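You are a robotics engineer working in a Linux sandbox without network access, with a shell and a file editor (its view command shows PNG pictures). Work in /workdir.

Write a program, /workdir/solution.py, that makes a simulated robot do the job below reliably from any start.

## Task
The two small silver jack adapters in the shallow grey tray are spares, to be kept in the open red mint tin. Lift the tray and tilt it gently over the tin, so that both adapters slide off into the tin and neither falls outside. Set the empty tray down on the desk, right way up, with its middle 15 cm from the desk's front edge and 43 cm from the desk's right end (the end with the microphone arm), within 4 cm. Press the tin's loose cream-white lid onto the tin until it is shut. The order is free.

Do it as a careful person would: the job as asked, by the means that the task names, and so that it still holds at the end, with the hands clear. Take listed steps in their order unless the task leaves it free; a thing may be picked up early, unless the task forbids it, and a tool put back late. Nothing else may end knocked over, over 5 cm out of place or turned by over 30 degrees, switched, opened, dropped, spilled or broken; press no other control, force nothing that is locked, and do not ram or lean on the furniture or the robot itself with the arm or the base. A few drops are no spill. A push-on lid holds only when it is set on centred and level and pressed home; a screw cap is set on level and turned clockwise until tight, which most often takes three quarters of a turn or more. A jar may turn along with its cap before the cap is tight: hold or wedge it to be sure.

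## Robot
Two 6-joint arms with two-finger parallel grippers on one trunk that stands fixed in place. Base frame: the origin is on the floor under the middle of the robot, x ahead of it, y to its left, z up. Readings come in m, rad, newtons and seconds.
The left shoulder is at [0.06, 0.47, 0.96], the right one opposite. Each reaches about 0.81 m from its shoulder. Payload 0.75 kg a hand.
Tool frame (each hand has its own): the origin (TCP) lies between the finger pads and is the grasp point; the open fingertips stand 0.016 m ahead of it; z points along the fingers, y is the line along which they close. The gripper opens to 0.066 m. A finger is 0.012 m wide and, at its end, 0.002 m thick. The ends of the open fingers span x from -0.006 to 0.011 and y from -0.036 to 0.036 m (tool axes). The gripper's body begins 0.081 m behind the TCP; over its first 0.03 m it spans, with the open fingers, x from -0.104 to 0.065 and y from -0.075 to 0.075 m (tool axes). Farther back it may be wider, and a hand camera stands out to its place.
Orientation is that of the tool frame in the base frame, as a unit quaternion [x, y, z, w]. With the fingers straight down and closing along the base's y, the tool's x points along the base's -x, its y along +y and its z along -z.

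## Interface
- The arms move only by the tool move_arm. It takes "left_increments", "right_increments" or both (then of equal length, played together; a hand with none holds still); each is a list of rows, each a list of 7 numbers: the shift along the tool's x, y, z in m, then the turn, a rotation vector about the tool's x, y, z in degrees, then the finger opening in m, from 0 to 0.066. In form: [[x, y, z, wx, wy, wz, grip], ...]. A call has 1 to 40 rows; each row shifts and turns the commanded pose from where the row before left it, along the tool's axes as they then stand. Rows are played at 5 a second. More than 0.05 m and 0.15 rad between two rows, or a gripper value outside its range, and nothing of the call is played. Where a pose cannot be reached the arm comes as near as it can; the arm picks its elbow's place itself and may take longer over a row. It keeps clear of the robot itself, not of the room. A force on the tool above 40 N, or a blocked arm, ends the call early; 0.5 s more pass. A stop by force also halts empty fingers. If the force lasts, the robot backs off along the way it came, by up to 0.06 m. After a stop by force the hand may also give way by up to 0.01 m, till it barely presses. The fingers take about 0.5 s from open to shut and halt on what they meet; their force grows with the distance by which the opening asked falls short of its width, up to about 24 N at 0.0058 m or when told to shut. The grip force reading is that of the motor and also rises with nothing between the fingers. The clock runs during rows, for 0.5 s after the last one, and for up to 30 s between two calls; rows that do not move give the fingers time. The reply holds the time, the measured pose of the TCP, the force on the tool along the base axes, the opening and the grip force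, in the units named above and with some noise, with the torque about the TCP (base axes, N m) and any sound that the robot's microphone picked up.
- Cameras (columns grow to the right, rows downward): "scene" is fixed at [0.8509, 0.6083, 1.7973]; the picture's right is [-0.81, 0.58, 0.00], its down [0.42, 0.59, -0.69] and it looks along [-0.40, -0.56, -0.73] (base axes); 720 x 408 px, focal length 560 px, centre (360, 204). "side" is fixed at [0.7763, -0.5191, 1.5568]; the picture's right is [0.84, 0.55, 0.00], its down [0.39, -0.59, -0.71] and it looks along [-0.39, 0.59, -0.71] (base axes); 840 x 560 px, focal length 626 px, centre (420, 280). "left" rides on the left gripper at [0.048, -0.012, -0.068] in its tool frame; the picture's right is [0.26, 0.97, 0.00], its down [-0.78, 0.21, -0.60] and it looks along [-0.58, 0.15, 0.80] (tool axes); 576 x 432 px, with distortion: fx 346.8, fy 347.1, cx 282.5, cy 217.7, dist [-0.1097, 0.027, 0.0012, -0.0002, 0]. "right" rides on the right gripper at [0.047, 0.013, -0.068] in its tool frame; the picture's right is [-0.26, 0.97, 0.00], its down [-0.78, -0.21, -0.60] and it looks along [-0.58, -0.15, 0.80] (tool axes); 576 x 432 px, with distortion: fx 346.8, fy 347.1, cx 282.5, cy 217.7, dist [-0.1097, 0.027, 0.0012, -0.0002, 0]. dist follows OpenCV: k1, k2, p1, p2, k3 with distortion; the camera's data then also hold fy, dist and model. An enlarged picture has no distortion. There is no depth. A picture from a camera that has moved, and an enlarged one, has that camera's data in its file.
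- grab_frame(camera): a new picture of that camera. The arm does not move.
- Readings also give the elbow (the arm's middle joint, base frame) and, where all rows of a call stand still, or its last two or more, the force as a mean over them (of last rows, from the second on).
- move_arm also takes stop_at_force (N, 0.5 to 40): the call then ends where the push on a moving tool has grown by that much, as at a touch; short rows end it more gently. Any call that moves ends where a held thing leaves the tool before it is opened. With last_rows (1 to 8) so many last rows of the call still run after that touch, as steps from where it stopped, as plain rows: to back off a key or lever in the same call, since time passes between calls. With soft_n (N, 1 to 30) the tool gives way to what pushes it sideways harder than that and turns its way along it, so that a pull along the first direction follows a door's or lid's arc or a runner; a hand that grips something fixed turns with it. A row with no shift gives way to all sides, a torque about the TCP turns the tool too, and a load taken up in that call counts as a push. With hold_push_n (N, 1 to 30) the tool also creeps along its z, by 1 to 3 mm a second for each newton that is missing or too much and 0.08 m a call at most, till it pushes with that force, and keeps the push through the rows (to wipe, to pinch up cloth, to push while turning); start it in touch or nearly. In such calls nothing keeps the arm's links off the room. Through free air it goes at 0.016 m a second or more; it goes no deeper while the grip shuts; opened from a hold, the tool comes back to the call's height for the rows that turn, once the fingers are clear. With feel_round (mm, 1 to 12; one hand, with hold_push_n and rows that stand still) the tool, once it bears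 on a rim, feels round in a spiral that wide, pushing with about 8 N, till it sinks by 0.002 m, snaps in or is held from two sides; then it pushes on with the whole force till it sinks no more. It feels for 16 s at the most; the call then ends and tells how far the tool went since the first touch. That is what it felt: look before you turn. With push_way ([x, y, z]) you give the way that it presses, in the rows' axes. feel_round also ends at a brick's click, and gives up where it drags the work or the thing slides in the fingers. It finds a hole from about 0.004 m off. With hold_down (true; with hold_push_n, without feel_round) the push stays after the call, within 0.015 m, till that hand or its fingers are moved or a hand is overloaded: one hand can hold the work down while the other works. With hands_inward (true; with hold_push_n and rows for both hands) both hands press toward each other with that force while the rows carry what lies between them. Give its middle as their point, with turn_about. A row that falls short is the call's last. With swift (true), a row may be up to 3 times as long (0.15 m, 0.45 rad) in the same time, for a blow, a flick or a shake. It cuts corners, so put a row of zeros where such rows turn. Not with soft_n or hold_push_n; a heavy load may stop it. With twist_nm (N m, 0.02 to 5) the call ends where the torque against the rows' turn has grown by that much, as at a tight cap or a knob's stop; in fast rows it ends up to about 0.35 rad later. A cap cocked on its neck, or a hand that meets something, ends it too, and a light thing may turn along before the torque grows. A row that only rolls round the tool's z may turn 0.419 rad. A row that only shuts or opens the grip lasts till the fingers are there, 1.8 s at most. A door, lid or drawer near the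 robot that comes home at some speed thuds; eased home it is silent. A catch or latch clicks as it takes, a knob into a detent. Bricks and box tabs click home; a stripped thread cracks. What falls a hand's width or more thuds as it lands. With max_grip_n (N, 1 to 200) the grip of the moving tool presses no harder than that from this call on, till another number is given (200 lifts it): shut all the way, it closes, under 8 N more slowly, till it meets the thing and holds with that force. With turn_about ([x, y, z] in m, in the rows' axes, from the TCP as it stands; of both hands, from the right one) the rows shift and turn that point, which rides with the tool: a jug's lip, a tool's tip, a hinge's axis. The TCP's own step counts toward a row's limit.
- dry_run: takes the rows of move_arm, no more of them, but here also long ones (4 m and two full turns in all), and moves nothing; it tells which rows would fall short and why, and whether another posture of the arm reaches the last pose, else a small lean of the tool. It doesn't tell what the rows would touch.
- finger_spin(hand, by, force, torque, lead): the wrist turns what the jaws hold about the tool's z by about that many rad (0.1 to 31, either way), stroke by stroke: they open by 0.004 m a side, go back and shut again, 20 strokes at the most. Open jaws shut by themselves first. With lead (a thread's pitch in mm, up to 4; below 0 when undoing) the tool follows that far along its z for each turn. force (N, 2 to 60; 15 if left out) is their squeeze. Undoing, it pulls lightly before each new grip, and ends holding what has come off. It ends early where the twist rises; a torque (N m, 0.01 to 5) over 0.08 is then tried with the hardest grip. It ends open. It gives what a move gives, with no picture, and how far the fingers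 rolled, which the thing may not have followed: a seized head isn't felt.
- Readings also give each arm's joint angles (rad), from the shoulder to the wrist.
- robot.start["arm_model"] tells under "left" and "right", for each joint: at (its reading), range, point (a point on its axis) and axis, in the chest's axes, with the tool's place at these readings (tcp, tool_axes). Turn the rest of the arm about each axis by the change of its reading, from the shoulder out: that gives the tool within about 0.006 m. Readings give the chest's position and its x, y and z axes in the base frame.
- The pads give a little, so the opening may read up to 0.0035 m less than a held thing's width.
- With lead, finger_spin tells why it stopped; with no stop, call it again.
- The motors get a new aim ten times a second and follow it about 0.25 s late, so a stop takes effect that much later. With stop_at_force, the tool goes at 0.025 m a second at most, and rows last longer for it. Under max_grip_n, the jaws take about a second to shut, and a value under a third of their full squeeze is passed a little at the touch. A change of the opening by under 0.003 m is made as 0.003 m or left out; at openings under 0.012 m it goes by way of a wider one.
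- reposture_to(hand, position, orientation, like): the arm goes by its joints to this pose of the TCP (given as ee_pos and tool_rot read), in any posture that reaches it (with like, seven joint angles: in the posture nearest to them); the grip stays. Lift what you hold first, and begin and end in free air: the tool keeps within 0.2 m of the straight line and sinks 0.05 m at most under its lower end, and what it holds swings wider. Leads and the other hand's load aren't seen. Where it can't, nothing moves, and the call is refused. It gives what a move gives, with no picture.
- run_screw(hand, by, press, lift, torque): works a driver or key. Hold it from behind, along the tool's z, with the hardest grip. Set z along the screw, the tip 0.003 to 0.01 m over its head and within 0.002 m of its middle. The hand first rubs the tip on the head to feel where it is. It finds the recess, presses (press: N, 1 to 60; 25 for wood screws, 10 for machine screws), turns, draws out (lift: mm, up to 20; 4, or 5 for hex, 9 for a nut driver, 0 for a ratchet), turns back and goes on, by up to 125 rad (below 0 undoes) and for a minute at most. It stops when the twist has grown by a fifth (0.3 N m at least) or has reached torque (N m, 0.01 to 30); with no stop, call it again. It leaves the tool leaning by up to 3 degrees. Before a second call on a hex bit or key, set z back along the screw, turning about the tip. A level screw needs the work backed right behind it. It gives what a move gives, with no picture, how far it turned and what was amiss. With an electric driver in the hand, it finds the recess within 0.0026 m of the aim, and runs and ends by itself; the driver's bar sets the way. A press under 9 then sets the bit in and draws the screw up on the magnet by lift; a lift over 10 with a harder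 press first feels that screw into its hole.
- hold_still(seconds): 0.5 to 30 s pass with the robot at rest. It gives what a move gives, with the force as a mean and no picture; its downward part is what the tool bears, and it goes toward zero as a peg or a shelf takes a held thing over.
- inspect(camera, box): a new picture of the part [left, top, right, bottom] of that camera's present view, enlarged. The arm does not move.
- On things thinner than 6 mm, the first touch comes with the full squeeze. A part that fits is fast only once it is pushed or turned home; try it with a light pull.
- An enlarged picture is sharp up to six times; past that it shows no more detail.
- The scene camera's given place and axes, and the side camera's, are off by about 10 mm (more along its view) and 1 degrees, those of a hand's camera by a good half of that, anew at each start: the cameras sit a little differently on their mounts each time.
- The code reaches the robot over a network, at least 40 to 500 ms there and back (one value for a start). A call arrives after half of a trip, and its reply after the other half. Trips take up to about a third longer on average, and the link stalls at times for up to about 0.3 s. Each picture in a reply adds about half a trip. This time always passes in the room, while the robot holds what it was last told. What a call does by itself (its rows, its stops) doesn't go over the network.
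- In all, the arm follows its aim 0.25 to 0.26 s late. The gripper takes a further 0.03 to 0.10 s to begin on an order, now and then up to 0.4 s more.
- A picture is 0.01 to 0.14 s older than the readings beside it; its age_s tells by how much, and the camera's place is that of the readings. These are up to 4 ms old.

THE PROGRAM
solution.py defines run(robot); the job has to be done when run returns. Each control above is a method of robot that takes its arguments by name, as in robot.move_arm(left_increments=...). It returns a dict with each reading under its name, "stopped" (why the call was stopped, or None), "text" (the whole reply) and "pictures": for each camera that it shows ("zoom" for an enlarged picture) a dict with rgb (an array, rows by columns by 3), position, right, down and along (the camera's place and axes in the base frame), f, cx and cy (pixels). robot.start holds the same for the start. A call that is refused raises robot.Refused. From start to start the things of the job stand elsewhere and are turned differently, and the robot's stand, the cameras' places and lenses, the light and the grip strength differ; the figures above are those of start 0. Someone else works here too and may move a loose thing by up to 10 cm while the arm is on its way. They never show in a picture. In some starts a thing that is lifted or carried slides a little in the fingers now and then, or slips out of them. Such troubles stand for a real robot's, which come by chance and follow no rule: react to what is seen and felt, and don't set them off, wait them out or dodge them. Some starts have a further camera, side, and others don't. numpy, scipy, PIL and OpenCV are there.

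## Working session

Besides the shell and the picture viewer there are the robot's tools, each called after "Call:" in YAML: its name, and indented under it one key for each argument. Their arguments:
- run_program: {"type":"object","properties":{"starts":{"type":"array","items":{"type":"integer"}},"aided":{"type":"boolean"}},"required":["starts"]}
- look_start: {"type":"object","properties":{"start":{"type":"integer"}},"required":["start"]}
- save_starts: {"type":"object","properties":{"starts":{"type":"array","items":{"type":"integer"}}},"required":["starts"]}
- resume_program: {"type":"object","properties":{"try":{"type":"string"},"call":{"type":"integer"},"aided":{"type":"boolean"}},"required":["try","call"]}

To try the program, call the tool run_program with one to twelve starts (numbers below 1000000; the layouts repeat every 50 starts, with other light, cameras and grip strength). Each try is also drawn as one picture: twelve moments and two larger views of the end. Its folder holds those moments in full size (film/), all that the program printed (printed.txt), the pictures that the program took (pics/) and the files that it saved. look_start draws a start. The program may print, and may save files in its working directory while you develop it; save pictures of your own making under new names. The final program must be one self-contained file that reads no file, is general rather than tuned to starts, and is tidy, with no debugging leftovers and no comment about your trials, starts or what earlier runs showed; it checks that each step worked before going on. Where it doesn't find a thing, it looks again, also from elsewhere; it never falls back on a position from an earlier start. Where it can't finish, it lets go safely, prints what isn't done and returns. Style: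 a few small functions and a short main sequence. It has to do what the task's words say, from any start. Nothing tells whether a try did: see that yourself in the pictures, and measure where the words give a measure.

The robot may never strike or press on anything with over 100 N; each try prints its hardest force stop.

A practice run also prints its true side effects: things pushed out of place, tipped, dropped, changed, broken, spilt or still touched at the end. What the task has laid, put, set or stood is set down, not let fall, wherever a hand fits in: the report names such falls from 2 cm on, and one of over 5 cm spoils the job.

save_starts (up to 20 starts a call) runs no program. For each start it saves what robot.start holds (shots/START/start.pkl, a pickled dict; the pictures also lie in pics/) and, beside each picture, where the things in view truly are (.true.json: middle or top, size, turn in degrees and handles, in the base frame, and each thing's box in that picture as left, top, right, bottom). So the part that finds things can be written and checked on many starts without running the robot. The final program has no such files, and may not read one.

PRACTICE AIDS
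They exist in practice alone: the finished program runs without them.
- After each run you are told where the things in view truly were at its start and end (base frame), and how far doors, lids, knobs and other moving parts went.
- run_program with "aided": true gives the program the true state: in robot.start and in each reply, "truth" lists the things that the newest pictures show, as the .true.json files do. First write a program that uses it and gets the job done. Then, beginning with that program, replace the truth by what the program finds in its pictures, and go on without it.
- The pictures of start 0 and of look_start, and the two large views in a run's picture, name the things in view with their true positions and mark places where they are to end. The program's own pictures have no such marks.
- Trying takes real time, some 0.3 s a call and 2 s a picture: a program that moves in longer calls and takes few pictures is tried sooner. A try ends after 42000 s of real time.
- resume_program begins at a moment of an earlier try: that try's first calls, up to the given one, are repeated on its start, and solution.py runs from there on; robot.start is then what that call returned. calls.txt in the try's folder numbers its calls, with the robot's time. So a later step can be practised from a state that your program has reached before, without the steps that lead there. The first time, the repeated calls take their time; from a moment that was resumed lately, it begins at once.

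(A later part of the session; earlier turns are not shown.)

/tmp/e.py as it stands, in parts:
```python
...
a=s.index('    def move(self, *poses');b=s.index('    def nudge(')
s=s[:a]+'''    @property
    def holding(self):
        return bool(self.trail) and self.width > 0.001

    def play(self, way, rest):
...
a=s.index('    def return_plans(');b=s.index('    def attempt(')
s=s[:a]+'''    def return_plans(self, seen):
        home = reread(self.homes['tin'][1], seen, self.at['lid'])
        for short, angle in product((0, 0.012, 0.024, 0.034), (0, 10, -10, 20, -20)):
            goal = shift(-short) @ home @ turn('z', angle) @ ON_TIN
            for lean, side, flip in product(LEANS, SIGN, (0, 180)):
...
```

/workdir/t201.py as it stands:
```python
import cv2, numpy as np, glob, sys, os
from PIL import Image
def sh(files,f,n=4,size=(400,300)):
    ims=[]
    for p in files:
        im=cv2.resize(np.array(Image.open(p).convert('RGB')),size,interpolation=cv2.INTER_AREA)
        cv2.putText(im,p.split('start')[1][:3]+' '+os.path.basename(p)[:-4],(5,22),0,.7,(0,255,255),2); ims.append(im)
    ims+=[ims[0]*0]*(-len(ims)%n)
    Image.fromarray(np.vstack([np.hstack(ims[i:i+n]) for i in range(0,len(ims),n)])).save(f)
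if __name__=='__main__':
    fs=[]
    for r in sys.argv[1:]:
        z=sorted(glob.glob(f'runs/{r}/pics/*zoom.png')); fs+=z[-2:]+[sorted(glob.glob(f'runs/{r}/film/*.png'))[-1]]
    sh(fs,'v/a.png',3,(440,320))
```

```bash
cd /workdir && cat src/e_job.py
```

```text
# ---------------------------------------------------------------- the job

TRAY_GOAL = shift(0.15, 0.43)  # from the desk's front right corner
TRAY_TURN = turn('z', 65)  # how the tray is turned at its goal
WORK = turn('z', 85)  # how the tin is turned while it is filled and shut
POUR_GRASP = pinch(-(TRAY.length - TRAY_WALL) / 2, 0, TRAY_FLOOR + 0.012, -90, -25)
# Views of the desk: its front edge's angle above the camera's axis, and the way from its end.
DESK_VIEWS = ((26, 0.24), (27, 0.22), (23, 0.21), (29, 0.25),
              (20, 0.22), (31, 0.23), (24, 0.27), (28, 0.19))
DESK_ROLL = turn('z', 22)  # of the camera, to bring the tray above the fingers in its picture
TILTS = (65, 70, 78, 86, 93, 100, 107, 114, 120)  # the tray's rim holds the adapters back till late
AT_LIP = 78  # the tilt at which they have come to rest against it
LEANS = (10, 20, 30, 40, 50)
WALLS = (0, 90, 180, 270)
# A grasp near the middle keeps a thing from swinging. One near its end reaches farther, and lets
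# the camera see past it.
MIDDLE, END = 0.007, 0.02


def cross_grasp(back, z, flip, lean, skew=0):
    """A grasp across the tin or its lid, some way back from its middle."""
    return turn('z', flip) @ pinch(-back, 0, z, skew, lean)


def wall_grasp(shape, thickness, z, wall, flip, lean):
    """A pinch of the wall at the heading wall; on the tin past its middle, to clear the next."""
    across = shape.width if wall % 180 else shape.length
    past = 0.008 * np.sign(flip) if shape is TIN else 0
    return turn('z', wall) @ pinch((across - thickness) / 2, past, z, flip, lean)


def tipped(angle):
    """The tray tilted toward its lip (the wall at +y), with that at y = 0 and its foot at z = 0."""
    tray = turn('x', -angle)
    low = apply(tray, TRAY.hulls[0])[:, 2].min()
    lip = apply(tray, (0, TRAY.width / 2 - TRAY_WALL, TRAY.height))
    return shift(0, -lip[1], -low) @ tray


def pouring(angle, along=None):
    """The tray's pose in the tin's frame, with the adapter that is due to leave over the opening.

    The one farther from the lip comes to lie on the other and leaves first.
    """
    first, second = along or (0, 0)
    x = first + (second - first) * np.interp(angle, (100, 114), (0.2, 0.8))
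    gap = np.interp(angle, (65, 86), (0.032, 0.015))
    return shift(-x, -0.011, TIN.height + gap) @ tipped(angle)


def pour_way(tray, tin, angle):
    """The tray's way from the desk to above the tin; it stays level and low till it is near."""
    lip = tray @ inv(tipped(0))
    near = shift(-0.02, (tin - lip)[1, 3] - 0.15) @ lip
    return [LIFT @ tray, *(LIFT @ near @ tipped(a) for a in (0, angle / 2, angle)),
            shift(z=0.1) @ near @ tipped(angle), tin @ pouring(angle)]


class Job(Handler):
    """The steps of the job. Each raises Trouble unless it worked, and may then be tried again."""

    def __init__(self, robot):
        super().__init__(robot)
        self.faults = Trouble, robot.Refused, ValueError, cv2.error  # a picture may be unusable
        self.goal = None  # the tray's
        self.along = None  # where the adapters were last seen in the tray
        self.tilted = False  # whether pouring has begun
        self.both_in = False  # whether both adapters have been seen in the tin

    @property
    def emptied(self):
        return self.tilted and self.along is None

    @property
    def lid_on_tin(self):
        return self.at['lid'][2, 3] > DESK + 0.03

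    # ------------------------------------------------------------ finding the things

    def survey(self):
        """Calibrate the hands' cameras; find the tray and its goal, the lid and the tin."""
        right = self.arms['right']
        right.move(hand(0.18, *right.pose[1:3, 3], lean=10), rest=0)  # back from the microphone
        for side, xs in (('right', (0.19, 0.23, 0.15)), ('left', (0.29, 0.25, 0.33))):
            self.arms[side].calibrate(hand(x, -0.21 * SIGN[side], 1.08, -20, 5) for x in xs)
        self.search(right, TRAY, 0.25, shift(0.45, -0.13, DESK) @ TRAY_TURN)
        self.goal = self.measure_desk()
        self.front = shift(*self.goal[:3, 3]) @ shift(-0.15, 0.115)
        front, arm = self.front[0, 3], self.use('left')
        self.search(arm, LID, 0.2, shift(front + 0.1, 0.15, DESK))
        self.search(arm, TIN, 0.25, shift(front + 0.18, 0.05, DESK))
        self.examine(arm, LID)

    def view_desk(self, corner, pitch, aside, least, slack):
        """The tray and the desk's corner in one view, aimed by where the corner should be."""
        arm, x, y, height = self.use('right'), 0.11, corner[1, 3] + aside, 0.42
        ahead = height * np.tan(np.arctan2(corner[0, 3] - x, height) + np.radians(pitch))
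        self.park(arm)
        arm.opening = 0
        arm.move(arm.aimed((x, y, DESK + height), (x + ahead, y, DESK), DESK_ROLL), rest=3)
        tray, picture = find(arm, TRAY, self.at['tray'], 0.14, least), arm.look()
        if abs(picture.height(tray) - picture.height(shift(z=DESK - 0.005))) > slack:
            raise Trouble('the tray is not seen at the height of the desk')
        return tray, desk_corner(picture, tray)

    def measure_desk(self):
        """The tray's goal, from two views of the desk that agree and a close one of the tray."""
        corner, ways = shift(-0.16, -0.54) @ self.at['tray'], []
        for limits, view in product(((0.65, 0.013), (0.55, 0.022)), DESK_VIEWS):
            with suppress(Trouble):
                tray, corner = self.view_desk(corner, *view, *limits)
                way = (TRAY_GOAL - inv(corner) @ tray)[:2, 3]
                if any(norm(way - earlier) < 0.012 for earlier in ways):
                    return shift(*self.at['tray'][:2, 3] + way, DESK) @ TRAY_TURN
                self.examine_tray()
                ways.append(way)
        raise Trouble('the tray and the edges of the desk are not seen together')

    def examine_tray(self):
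        """See from close by where the tray stands and what lies in it."""
        arm = self.use('right')
        T = facing(self.examine(arm, TRAY), TRAY_TURN)
        self.at['tray'] = facing(self.at['tray'], T)
        self.along = adapters_along(arm.look(TRAY, T, 0.005), T)

    # ------------------------------------------------------------ placing the tray and the tin

    def tray_plans(self):
        """Ways to take the tray to its goal; best by a short wall, where no adapter rolls."""
        way = [LIFT @ LIFT @ self.goal, self.goal]
        for lean, wall, flip in product((20, 35, 50), WALLS, (90, -90)):
            grasp = wall_grasp(TRAY, TRAY_WALL, TRAY_FLOOR + 0.012, wall, flip, lean)
            yield Plan('right', grasp, TRAY_WALL, way, lean + wall % 180)

    def place_tray(self):
        """Shift the tray until it is seen at its goal."""
        for _ in range(4):
            self.examine_tray()
            miss = inv(self.goal) @ self.at['tray']
            if norm(miss[:2, 3]) < 0.022 and (self.emptied or abs(heading(miss)) < 12):
                return
            self.carry(TRAY, self.tray_plans, 0.01)
        raise Trouble('the tray does not get to its goal')

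    def bother(self, tin):
        """How hard it is to fill and shut the tin at a pose: 0 at best, inf if impossible."""
        tin = facing(tin, WORK)
        lid = ON_TIN @ tin @ cross_grasp(END, 0.011, 180, 30)
        crowding = max(0.17 - apart(tin, self.at['tray']), 0.115 - apart(tin, self.at['lid']), 0)
        if abs(heading(tin) - heading(WORK)) > 12 or tin[0, 3] < 0.4 or crowding > 0.035:
            return np.inf
        return (600 * crowding + self.strain('left', LIFT @ lid, lid)
                + self.strain('right', *(tin @ pouring(a) @ POUR_GRASP for a in TILTS[1::4])))

    def tin_plans(self):
        """Ways to take the tin, across it or else by a wall, to the place of least bother."""
        ys = sorted(np.arange(-0.1, 0.07, 0.01), key=abs)
        places = [shift(x, y, DESK) @ WORK for x in (0.43, 0.455) for y in ys]
        bother, work = min(((self.bother(T), T) for T in places), key=lambda pair: pair[0])
        goals = work, work @ turn('z', 180)
        for skew, lean, side, goal in product((0, 12, -12), LEANS, SIGN, goals):
            way, cost = [LIFT @ goal, goal], lean + 2 * abs(skew) + bother
            for back, flip in product((MIDDLE, END), (0, 180)):
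                grasp = cross_grasp(back, 0.052, flip, lean, skew)
                yield Plan(side, grasp, TIN.width, way, cost + 20 * (back == END))
            for wall, flip in product(WALLS, (90 + skew, -90 + skew)):
                grasp = wall_grasp(TIN, TIN_WALL, 0.062, wall, flip, lean)
                yield Plan(side, grasp, TIN_WALL, way, cost + 60)

    def ready_tin(self):
        """Bring the tin to where both arms reach it well."""
        for _ in range(4):
            if self.bother(self.at['tin']) < 25:
                self.examine(self.use('left'), TIN)
                if self.bother(self.at['tin']) < 25 and self.choose(LID, self.lid_plans()):
                    return
            self.carry(TIN, self.tin_plans)
        raise Trouble('the tin does not get to a good place')

    # ------------------------------------------------------------ pouring

    def pour_plans(self):
        """The one way to take the tray for pouring."""
        tray, tin = self.at['tray'], facing(self.at['tin'], WORK)
        return [Plan('right', POUR_GRASP, TRAY_WALL, pour_way(tray, tin, TILTS[0]))]

    def pour(self):
        """Tilt the tray over the tin and set it down again."""
        self.ready_tin()
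        arm, tin = self.use('right'), facing(self.at['tin'], WORK)
        arm.move(arm.viewpoint(tin @ shift(z=TIN.height / 2)), rest=2)
        tin = level(find(arm, TIN, tin, 0.06))
        _, home = self.take(TRAY, self.pour_plans)
        self.tilted = True
        tin, grasp = self.tilt_tray(home, shift(z=(home - tin)[2, 3] + 0.01) @ tin)
        tin = shift(z=0.02) @ tin
        way = tin @ pouring(TILTS[-1], self.along), *pour_way(home, tin, 90)[::-1]
        arm.follow(*(T @ grasp for T in way))
        arm.put(home @ grasp)

    def adapter_plans(self, place):
        """Ways to take an adapter from the desk to a place."""
        for lean, flip, goal in product(LEANS[:3], (0, 180), (place, place @ turn('z', 180))):
            grasp = turn('z', flip) @ pinch(0, 0, 0.011, 0, lean)
            yield Plan('right', grasp, ADAPTER.width, [LIFT @ goal, goal], lean)

    def gather(self):
        """Lay adapters that have fallen on the desk back into the tray, side by side."""
        arm = self.use('right')
        for _ in range(2):
            try:
                self.search(arm, ADAPTER, 0.25, self.at['tray'], self.at['tin'])
                self.examine(arm, ADAPTER)
            except Trouble:
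                return
            self.examine_tray()
            place = self.at['tray'] @ shift(np.clip(np.mean(self.along or 0), -0.04, 0.04))
            self.carry(ADAPTER, partial(self.adapter_plans, place))

    def fill_tin(self):
        """Pour until both adapters are seen in the tin, or none is left on the tray or the desk."""
        if self.tilted:
            self.gather()
            self.place_tray()  # that frees an adapter which leans on it
            self.gather()
        self.place_tray()
        if not self.emptied:
            self.pour()
            self.examine_tray()
            self.both_in = self.emptied and self.look_into_tin()
            if not self.both_in:
                raise Trouble('the adapters are not both seen in the tin')

    def watch_tin(self, angle):
        """The tin as the left camera sees it from where a tray with that tilt is not edge-on."""
        arm, near = self.arms['left'], facing(self.at['tin'], WORK)
        eye = (0.24, 0.15, 0.24) if angle < 90 else (0.19, 0.2, 0.21)
        arm.move(arm.aimed(apply(near, eye), apply(near, (0, -0.025, 0.155))), rest=2)
        tin = find(arm, TIN, near, 0.05)
        if apart(tin, near) > 0.03:
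            raise Trouble('the tin has been moved')
        return tin

    def tilt_tray(self, home, tin):
        """Tilt the held tray step by step, each time until the left camera sees it in its place.

        Returns the tin's pose and the grasp on the tray as they then hold for the right arm.
        """
        arm, eye, grasp = self.arms['right'], self.arms['left'], POUR_GRASP
        self.watch_tin(TILTS[0])
        arm.lift()
        arm.follow(*(T @ grasp for T in pour_way(home, tin, TILTS[0])[1:]))
        for angle in TILTS:
            aim = pouring(angle, self.along)
            for tolerance in (0.008, 0.01, 0.012, 0.015):
                arm.nudge(tin @ aim @ grasp, speed=0.05 if angle < 80 else 0.025)
                arm.settle(tin @ aim @ grasp, within=0.003)
                seen = self.watch_tin(angle)
                guess = seen @ inv(tin) @ arm.pose @ inv(grasp)
                tray = inv(seen) @ sight(eye, TILTED_TRAY, guess, 0.4, 0.03,
                                         turns=(-10, 0, 10, 20), axis='x')
                tin = shift(*(arm.pose - tin @ tray @ grasp)[:3, 3]) @ tin
                grasp = inv(tin @ tray) @ arm.pose
                if norm((tray - aim)[:3, 3]) < tolerance:
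                    break
            else:
                raise Trouble('the tray does not get to its place over the tin')
            if angle == AT_LIP:
                self.along = end_to_end(eye.look(TRAY, seen @ tray), seen @ tray) or self.along
        return tin, grasp

    def look_into_tin(self):
        """Whether both adapters are seen in the tin from straight above."""
        tin = self.at['tin']
        arm, yaw = (self.use('right'), 0) if tin[1, 3] < 0.02 else (self.use('left'), 180)
        view, both = arm.viewpoint(tin @ shift(z=TIN.height / 2)), False
        arm.opening = OPEN
        arm.move(view, rest=0)
        for aside in (0, 0.01, -0.01):
            camera = shift(*tin[:3, 3] + (aside, 0, 0.22)) @ turn('z', yaw) @ turn('x', 180)
            above = camera @ inv(arm.mount)
            if not both and stretch(arm.side, view, above) < np.inf:
                arm.move(above)
                arm.settle(above, 0.004, 0.01)
                arm.move(rest=2)
                with suppress(Trouble):
                    tin = sight(arm, TIN, tin, 0.5, 0.025)
                    both = holds_two(arm.look(TIN, tin), tin)
        arm.move(view, rest=0)
        return both

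    # ------------------------------------------------------------ shutting the tin

    def lid_plans(self):
        """Ways to take the lid, from the desk or from the tin, to above the tin."""
        above = LIFT @ (self.at['lid'] if self.lid_on_tin else ON_TIN @ self.at['tin'])
        risen = shift(z=(above - self.at['lid'])[2, 3]) @ self.at['lid']
        for lean, flip in product(LEANS, (0, 180)):
            goal = facing(above, WORK) @ turn('z', 180 + flip)
            yield Plan('left', cross_grasp(END, 0.011, flip, lean), LID.width, [risen, goal], lean)

    def set_lid(self, plan, T):
        """Set the held lid on the tin, steered by the camera's view of both. Returns its pose."""
        arm, sunk = self.arms['left'], shift(z=(T - self.at['lid'])[2, 3])
        grasp = inv(sight(arm, HELD_LID, arm.pose @ inv(plan.grasp), 0.3, 0.008)) @ arm.pose
        tin, span = sunk @ plan.way[-1] @ inv(LIFT @ ON_TIN), 0.025
        backed_off = tin @ ON_TIN @ shift(z=0.008) @ grasp @ shift(z=-0.02)
        arm.follow(sunk @ plan.way[0] @ grasp, backed_off)
        for _ in range(5):
            arm.move(rest=2)
            lid = sight(arm, HELD_LID, arm.pose @ inv(grasp), 0.3, 0.006)
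            tin = sight(arm, SHADED_TIN, tin, 0.4, span, hidden=apply(lid, AROUND_LID))
            grasp, span = inv(lid) @ arm.pose, 0.008
            goal = tin @ ON_TIN @ shift(z=0.016) @ grasp
            miss = inv(goal @ inv(grasp)) @ lid
            if norm(miss[:2, 3]) < 0.0012 and miss[2, 3] < 0.006 and abs(heading(miss)) < 1.5:
                break
            arm.settle(goal, 0.001, 0.004)
        self.note(TIN, facing(tin, self.at['tin']), self.at['tin'])
        self.at['lid'] = ON_TIN @ self.at['tin']
        goal = shift(0, 0.001, -0.016) @ goal  # the arm creeps outward as it sinks
        return arm.put(goal, within=0.0015) @ inv(grasp)

    def press_lid(self, lid):
        """Press on the lid's middle with the shut fingers."""
        arm = self.arms['left']
        arm.set_fingers(0)
        top = shift(*lid[:3, 3]) @ pinch(0, 0, LID.height + 0.011, -55, 25)
        arm.touch_down(top)
        arm.press()
        arm.settle(LIFT @ top, 0.005, 0.008)

    def shut_tin(self):
        """Set the lid on the tin and press until it snaps; one that lifts the tin is shut."""
        if not self.lid_on_tin:
            self.ready_tin()
            self.both_in = self.both_in or self.look_into_tin()
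        plan, T = self.take(LID, self.lid_plans)
        arm = self.arms['left']
        standing = arm.look()
        arm.lift()
        self.ear.shut = self.lid_on_tin and red_unchanged(standing, arm.look()) > 0.8
        if self.ear.shut:
            arm.put(T @ plan.grasp)
        else:
            self.press_lid(self.set_lid(plan, T))
        if not self.ear.shut:
            raise Trouble('the lid is not heard to snap home')

    def return_plans(self, seen):
        """Ways to take the shut tin to its first place, or else a little short of it or turned.

        Failing those, the tin is only turned the way it stood, so that it can be grasped anew.
        """
        witness, place = self.homes['tin']
        swing = heading(inv(self.at['lid']) @ place)
        for side in SIGN:
            home = ON_TIN @ (place if side == witness else reread(place, seen, self.at['lid']))
            inward = (shoulder(side) - home[:3, 3])[:2]
            goals = [(shift(*short * inward / norm(inward)) @ home @ turn('z', angle),
                      2000 * short + angle ** 2 / 4)
                     for short in (0, 0.012, 0.024, 0.034) for angle in (0, 10, -10, 20, -20)]
            goals += [(self.at['lid'] @ turn('z', swing / parts), 250 * parts)
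                      for parts in (1, 2) if abs(swing) > 25 * parts]
            for (goal, cost), back, flip, lean in product(goals, (MIDDLE, END), (0, 180), LEANS):
                grasp = cross_grasp(back, 0.0001 * (lean - 30), flip, lean)  # on the lid's sides
                cost += lean + 20 * (back == END)
                yield Plan(side, grasp, LID.width, [LIFT @ goal, goal], cost)

    def tin_at_home(self, distance, angle):
        """Whether the shut tin stands near its first place, for the arm that saw it there."""
        side, home = self.homes['tin']
        self.examine(self.use(side), LID)
        miss = inv(ON_TIN @ home) @ facing(self.at['lid'], home)
        return norm(miss[:3, 3]) < distance and abs(heading(miss)) < angle

    def return_tin(self):
        """Put the shut tin back where it stood, or as near to that as an arm reaches."""
        for limits in ((0.02, 12), (0.042, 25), (0.042, 25), (0.048, 28)):
            if not self.ear.shut:
                self.shut_tin()
            if self.tin_at_home(*limits):
                return
            self.carry(LID, partial(self.return_plans, self.at['lid']), 0.015)
        raise Trouble('the tin does not get back to its place')

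    # ------------------------------------------------------------ trouble

    def attempt(self, step, tries=10):
        """Do a step; after trouble, let go safely and try it anew, unless the way stays blocked."""
        blocks = 0
        for _ in range(tries):
            try:
                step()
                return True
            except self.faults as trouble:
                print(f'Trouble: {trouble}.')
                self.clear()
                blocks += 'blocked' in str(trouble)
            if blocks > 1:
                break
        return False

    def clear(self):
        """Free both hands and take them off the desk."""
        for arm in self.arms.values():
            for _ in range(3):
                with suppress(*self.faults):
                    arm.let_go()
                    self.park(arm)
                    break


def run(robot):
    job = Job(robot)
    steps = [(job.survey, 'finding the things'),
             (job.fill_tin, 'pouring the adapters into the tin'),
             (job.place_tray, 'setting the tray down at its goal'),
             (job.shut_tin, 'shutting the tin'),
             (job.return_tin, 'putting the tin back with its lid shut')]
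    try:
        while steps and job.attempt(steps[0][0]):
            steps.pop(0)
    finally:
        job.clear()
    if steps:
        print(f'Not done: {", ".join(name for _, name in steps)}.')
    elif job.both_in:
        print('The job is done.')
    else:
        print('All steps are done, but the adapters could not both be made out in the tin.')
```

```bash
cd /workdir && python3 -c "
from t201 import sh
r='runs/099_start404/pics/'
sh([r+x+'.png' for x in ['152_left','153_zoom','166_right','169_right','187_right','189_right','190_zoom','192_zoom','196_right','197_zoom','203_right','204_zoom','207_right','208_zoom','209_zoom','211_right']],'v/a.png',4,(400,300))"; ls runs/099_start404/pics | grep png | sed -n 75,130p | tr '\n' ' '; sed -n 175,260p runs/099_start404/calls.txt | tr '\n' ';'
```

```text
214_zoom.png 215_zoom.png 218_zoom.png 240_right.png 243_right.png 245_right.png 247_right.png 249_right.png 251_right.png 253_right.png 255_right.png 257_right.png 259_right.png 262_right.png 263_zoom.png 264_zoom.png 266_right.png 267_zoom.png 269_zoom.png 292_right.png 294_right.png 296_right.png 298_right.png 300_right.png 302_right.png 304_right.png 306_right.png 309_right.png 311_right.png 313_right.png 314_zoom.png 315_zoom.png 317_right.png 318_zoom.png 320_zoom.png 341_right.png 343_right.png 345_right.png 347_right.png 349_right.png 351_right.png 353_right.png 355_right.png 357_right.png 359_right.png 362_right.png 363_zoom.png 364_zoom.png 366_right.png 367_zoom.png 369_zoom.png 391_right.png 393_right.png 395_right.png 397_right.png 399_right.png 175 258.1 s grab_frame;176 258.3 s inspect;177 260.9 s inspect;178 262.1 s move_arm;179 262.1 s grab_frame;180 262.4 s inspect;181 265.0 s inspect;182 267.8 s inspect;183 270.5 s inspect;184 275.8 s move_arm;185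 275.8 s inspect;186 278.3 s move_arm;187 279.1 s move_arm;188 279.8 s move_arm;189 280.6 s move_arm;190 281.3 s move_arm;191 282.2 s move_arm;192 283.0 s move_arm;193 283.8 s move_arm;194 284.5 s move_arm;195 285.3 s move_arm;196 286.0 s move_arm;197 286.8 s move_arm;198 292.9 s move_arm;199 294.2 s move_arm;200 295.6 s move_arm;201 298.0 s move_arm;202 299.6 s move_arm;203 301.8 s move_arm;204 304.6 s move_arm;205 307.7 s move_arm;206 307.8 s grab_frame;207 309.3 s move_arm;208 309.4 s grab_frame;209 311.1 s move_arm;210 311.1 s grab_frame;211 312.7 s move_arm;212 312.8 s grab_frame;213 314.9 s move_arm;214 314.9 s grab_frame;215 316.4 s move_arm;216 316.5 s grab_frame;217 319.0 s move_arm;218 319.0 s grab_frame;219 320.5 s move_arm;220 320.6 s grab_frame;221 322.3 s move_arm;222 322.3 s grab_frame;223 323.8 s move_arm;224 323.9 s grab_frame;225 327.8 s move_arm;226 327.8 s grab_frame;227 328.1 s inspect;228 331.0 s inspect;229 332.3 s move_arm;230 332.3 s grab_frame;231 332.6 s inspect;232 338.1 s move_arm;233 338.1 s inspect;234 340.8 s move_arm;235 341.6 s move_arm;236 342.3 s move_arm;237 343.1 s move_arm;238 343.8 s move_arm;239 344.7 s move_arm;240 345.4 s move_arm;241 346.2 s move_arm;242 347.0 s move_arm;243 347.7 s move_arm;244 348.5 s move_arm;245 349.3 s move_arm;246 355.4 s move_arm;247 356.6 s move_arm;248 357.9 s move_arm;249 360.4 s move_arm;250 361.9 s move_arm;251 364.1 s move_arm;252 366.8 s move_arm;253 370.0 s move_arm;254 370.1 s grab_frame;255 371.6 s move_arm;256 371.6 s grab_frame;257 373.3 s move_arm;258 373.4 s grab_frame;259 374.9 s move_arm;260 374.9 s grab_frame;
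```

View /workdir/v/a.png

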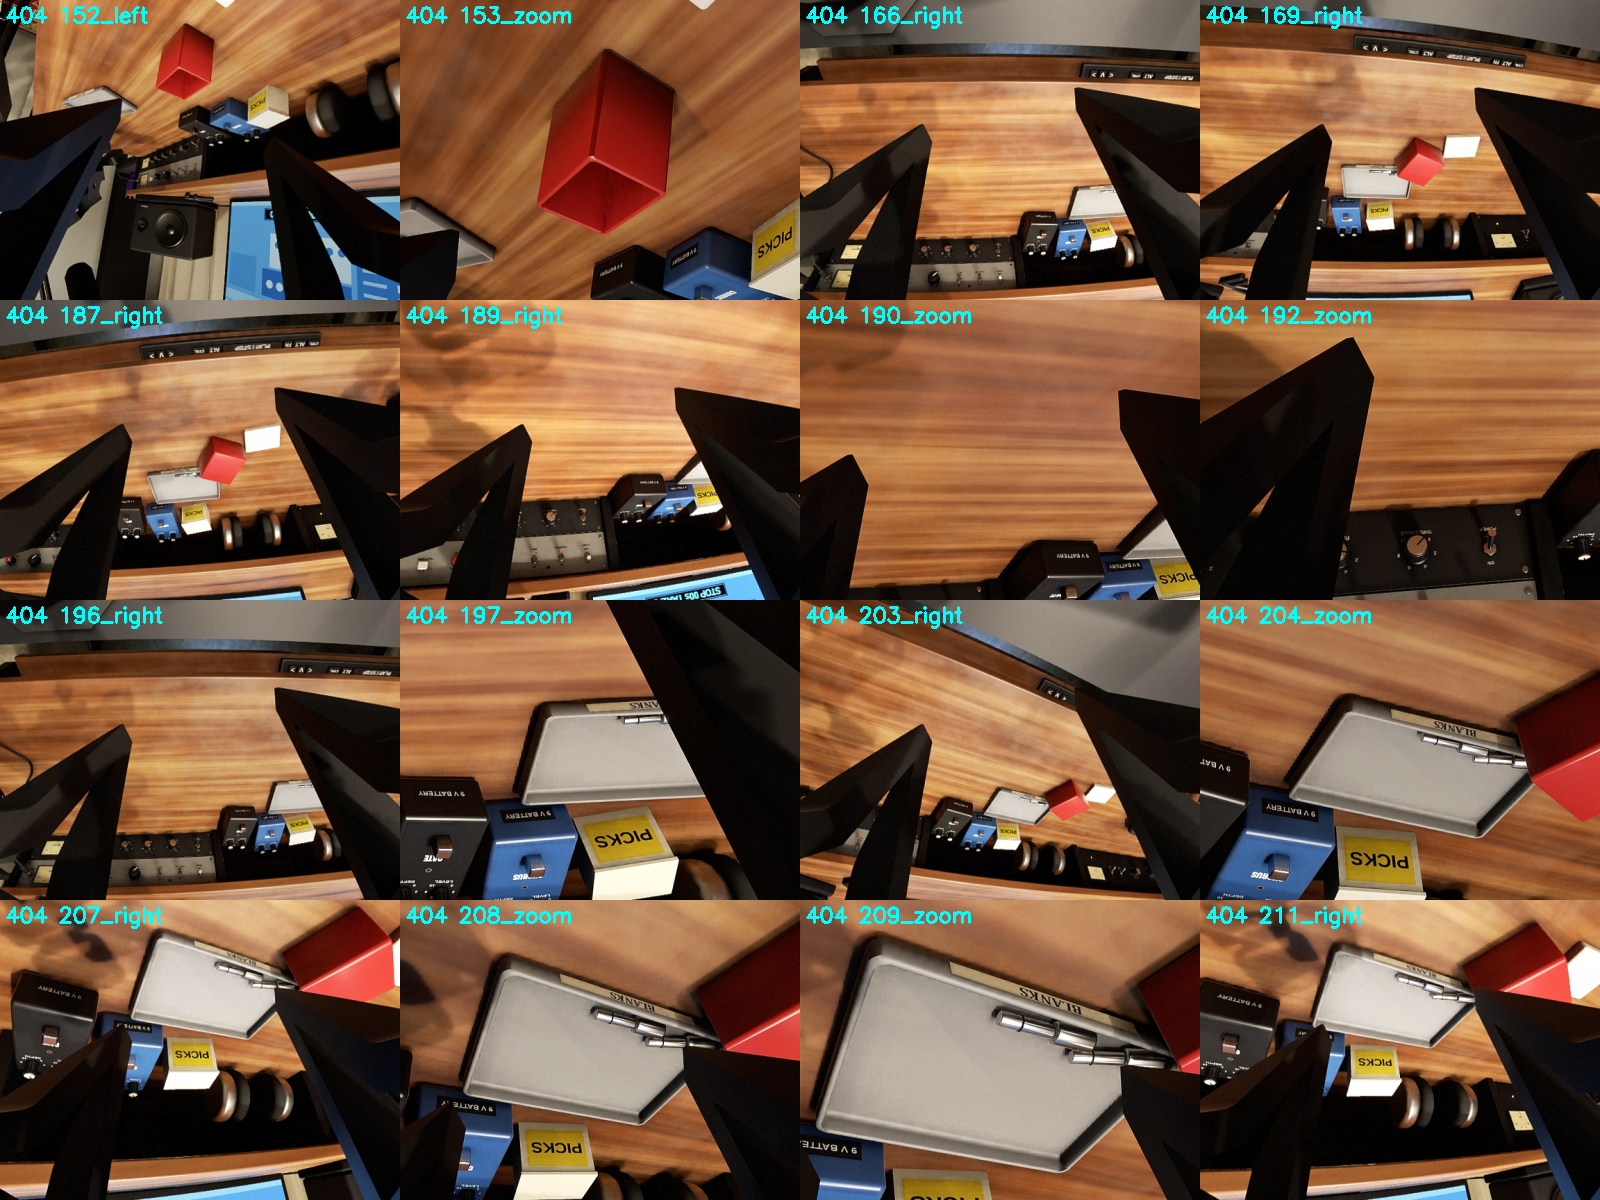

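```bash
cd /workdir && cat src/d_steps.py
```

```text
# ---------------------------------------------------------------- handling things

DESK = 0.8  # the height of its top, roughly; each grasp and each setting down feels for it
ON_TIN = shift(z=TIN.height)
PARK = {'left': hand(0.24, 0.3, 1.02, -40, 10), 'right': hand(0.22, -0.28, 0.97, 40, 15)}
HAND_BODY = np.array([*product((-0.04, 0.04), (-0.075, 0.075), (-0.081, -0.11)),
                      *product((-0.104, 0.07), (-0.04, 0.04), (-0.07, -0.13))])
# The microphone hangs here, as seen from the front edge of the desk (Handler.front).
MICROPHONE = np.linspace((0.175, -0.16, 0.378), (0.208, -0.078, 0.455), 5)
# The views of a search: how far the camera and its aim are shifted toward the other arm's side.
SEARCH_VIEWS = (0, 0), (0, 0.12), (-0.1, 0), (0, -0.12), (0.06, 0)
# A way to move a thing: the arm, its pose in the thing's frame, the width between its fingers,
# the poses that the thing is to pass, and a cost for ranking.
Plan = namedtuple('Plan', 'side grasp width way cost', defaults=[0])


def sight(arm, shape, guess, least, span=0.02, **options):
    """A thing's pose from an enlarged picture of the place where it should be."""
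    T, seen = fit(arm.look(shape, guess, span + 0.01), shape, guess, span, **options)
    if seen < least:
        raise Trouble(f'the {shape.name} is not seen where it should be')
    return T


def find(arm, shape, near, radius, least=0.55):
    """A thing's pose, if it stands upright within a radius of near and in the camera's view."""
    picture = arm.look()
    if shape is ADAPTER:
        return spot_adapter(picture, near, radius)
    turns = range(0, 180, 10) if shape is TIN else (-5, 0, 5)
    for guess in (*spots(picture, shape, near, radius), near):
        wary = shape is LID and apart(guess, near) > 0.035  # other things are white too
        with suppress(Trouble):
            T = sight(arm, shape, guess, 0.72 if wary else least, 0.025, turns=turns, shown=1)
            standing = tilt(T) < 15 and abs((T - near)[2, 3]) < 0.05
            if standing and (not wary or reddish_below(arm.look(LID, T, 0.035), T)):
                return facing(T, near)
    raise Trouble(f'the {shape.name} is not seen standing near its place')


def close_in(arm, shape, T, grasp):
    """Lower the open fingers round a tall thing, after a last look. Returns the pose it saw."""
    above = shift(z=0.03) @ grasp
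    arm.settle(T @ above, height=0.006)
    arm.move(rest=2)
    with suppress(Trouble):
        T = sight(arm, shape, T, 0.5, 0.006, sway=0.02)
    arm.low = True
    arm.settle(T @ above, height=0.006)
    arm.settle(T @ grasp)
    if (arm.pose - T @ grasp)[2, 3] > 0.01:
        raise Trouble(f'a finger has landed on the {shape.name}')
    return T


class Handler:
    """Finds, grasps and carries things with the two arms."""

    def __init__(self, robot):
        self.ear = Ear()
        self.arms = {side: Arm(robot, side, self.ear) for side in SIGN}
        self.at = {}  # where each thing was last seen
        self.homes = {}  # which arm first saw each thing from close by, and where
        self.front = frame()  # on the desk's front edge, once that has been measured

    def note(self, shape, T, like):
        """Keep a seen pose, set level at the height of another."""
        self.at[shape.name] = shift(z=(like - T)[2, 3]) @ level(T)

    def park(self, arm):
        """Take an empty hand up and back, beside the desk's things."""
        if not np.allclose(arm.command, PARK[arm.side]):
            arm.opening = OPEN
            if arm.command[2, 3] < 0.92:
                arm.move(arm.viewpoint(shift(*arm.command[:2, 3], DESK + 0.02)), rest=0)
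            arm.move(PARK[arm.side])

    def use(self, side):
        """An arm, once the other one is out of its way."""
        self.park(self.arms['left' if side == 'right' else 'right'])
        return self.arms[side]

    def search(self, arm, shape, radius, *places):
        """Look for a thing round some places, from above the robot and from several sides."""
        arm.opening, sign = OPEN, SIGN[arm.side]
        for (aside, pan), near in product(SEARCH_VIEWS, places):
            eye = 0.12, sign * (min(sign * near[1, 3], -0.07) + aside), 1.15
            arm.move(arm.aimed(eye, near[:3, 3] + (0, sign * pan, 0)), rest=2)
            with suppress(Trouble):
                T = find(arm, shape, near, radius)
                if T[0, 3] > self.front[0, 3] - 0.015:  # else it is something below the desk
                    return self.note(shape, T, near)
        raise Trouble(f'the {shape.name} is not found')

    def examine(self, arm, shape):
        """A thing's pose as an arm sees it from close by; it is searched for if it is gone."""
        arm.opening = OPEN
        for _ in range(3):
            near = self.at[shape.name]
            arm.move(arm.viewpoint(near @ shift(z=shape.height / 2)), rest=2)
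            try:
                T = find(arm, shape, near, 0.14)
            except Trouble:
                on_tin = [ON_TIN @ self.at['tin']] if shape is LID else []
                self.search(arm, shape, 0.25, shift(z=DESK - near[2, 3]) @ near, *on_tin)
                continue
            self.note(shape, T, near)
            if apart(T, near) < 0.05:
                self.homes.setdefault(shape.name, (arm.side, self.at[shape.name]))
                return T
        raise Trouble(f'the {shape.name} is not seen from close by')

    def strain(self, side, *poses):
        """Like stretch, and inf too if the arm would meet the desk, its shelf or its gear."""
        x, y, z = np.vstack([apply(inv(self.front) @ T, HAND_BODY) for T in poses]).T
        floor = np.select([x > 0.378, y > 0.43, x > 0.28], [0.18, 0.095, 0.06], 0.03)
        limb = np.vstack([forearm(side, T) for T in poses])
        gap = cdist(limb, apply(self.front, MICROPHONE)).min()
        if np.any(z < floor) or gap < 0.085:
            return np.inf
        return stretch(side, *poses) + 1000 * (max(x.max() - 0.355, 0) + max(0.1 - gap, 0))

    def grazes_tin(self, T):
        """Whether the hand's body comes close to the tin at a tool pose."""
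        x, y, z = apply(inv(self.at['tin']) @ T, HAND_BODY).T
        return np.any((np.hypot(x, y) < 0.055) & (z < TIN.height + 0.02))

    def choose(self, shape, plans):
        """The easiest of the plans, or None if none can be carried out."""
        T, best, least = self.at[shape.name], None, np.inf
        for plan in sorted(plans, key=lambda plan: plan.cost):
            if plan.cost < least:
                poses = [P @ plan.grasp for P in (T, LIFT @ T, *plan.way)]
                view = self.arms[plan.side].viewpoint(T)
                cost = (plan.cost + 200 * self.grazes_tin(poses[0])
                        + 2 * self.strain(plan.side, view, hover(poses[0]), *poses))
                if cost < least:
                    best, least = plan, cost
        return best

    def confirm(self, shape, plans):
        """An arm's easiest plan once it has seen the thing from close by, and the pose it saw."""
        first = self.choose(shape, plans()) or next(iter(plans()))
        for side in dict.fromkeys(plan.side for plan in (first, *plans())):
            T = self.examine(self.use(side), shape)
            plan = self.choose(shape, (plan for plan in plans() if plan.side == side))
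            if plan:
                return plan, T
        raise Trouble(f'the {shape.name} is out of reach')

    def take(self, shape, plans):
        """Grasp a thing by the easiest plan. Returns that and the pose it was seen in."""
        plan, T = self.confirm(shape, plans)
        arm = self.arms[plan.side]
        arm.opening = min(plan.width + 0.028, OPEN)
        if shape is ADAPTER:
            arm.move(hover(T @ plan.grasp) @ shift(0.03), rest=2)
            with suppress(Trouble):
                T = find(arm, shape, T, 0.03)
        else:
            arm.move(hover(T @ plan.grasp), rest=2)
            T = sight(arm, shape, T, 0.35, 0.015, sway=0.02)
        if (self.at[shape.name] @ plan.grasp)[2, 3] < DESK + 0.04:
            arm.touch_down(shift(z=DESK - T[2, 3]) @ T @ plan.grasp)
            T = shift(z=(arm.pose - T @ plan.grasp)[2, 3]) @ T
        else:
            T = close_in(arm, shape, T, plan.grasp)
        arm.grip(plan.width)
        return plan, T

    def carry(self, shape, plans, height=0.025):
        """Move a thing low over the desk. If it slips out, it is looked for below the hand."""
        plan, T = self.take(shape, plans)
        arm, start, goal = self.arms[plan.side], self.at[shape.name], plan.way[-1]
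        T = shift(*(goal - T)[:2, 3]) @ T @ turn('z', heading(goal) - heading(start))
        end = shift(z=height) @ T @ plan.grasp
        try:
            arm.lift(height)
            slack = between(arm.pose, end, 0.015)[0]  # or the tool rises till the shoulder follows
            arm.follow(slack, end)
            arm.put(T @ plan.grasp)
        except Trouble:
            if not arm.holding:
                self.note(shape, arm.pose @ inv(plan.grasp), start)
            raise
        self.at[shape.name] = goal
```

```bash
cd /workdir && cmp solution.py runs/099_start415/solution.py && cmp solution.py runs/098_start399/solution.py && echo "same file as in the last two runs"; python3 -c "import ast;ast.parse(open('solution.py').read());print('parses')"; grep -nE "open\(|truth|pickle|imwrite|imread|\.save\(|np\.load" solution.py; grep -nE "^(import|from) " solution.py; grep -n "print(" solution.py; grep -niE "#.*(trial|start [0-9]|earlier run|debug|todo)" solution.py
```

```text
same file as in the last two runs
parses
9:import re
10:from collections import namedtuple
11:from contextlib import suppress
12:from functools import partial
13:from itertools import product
15:import cv2
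16:import numpy as np
17:from numpy.linalg import inv, norm
18:from scipy.ndimage import binary_opening, gaussian_filter1d
19:from scipy.spatial.distance import cdist
20:from scipy.spatial.transform import Rotation
1359:                print(f'Trouble: {trouble}.')
1389:        print(f'Not done: {", ".join(name for _, name in steps)}.')
1391:        print('The job is done.')
1393:        print('All steps are done, but the adapters could not both be made out in the tin.')
```

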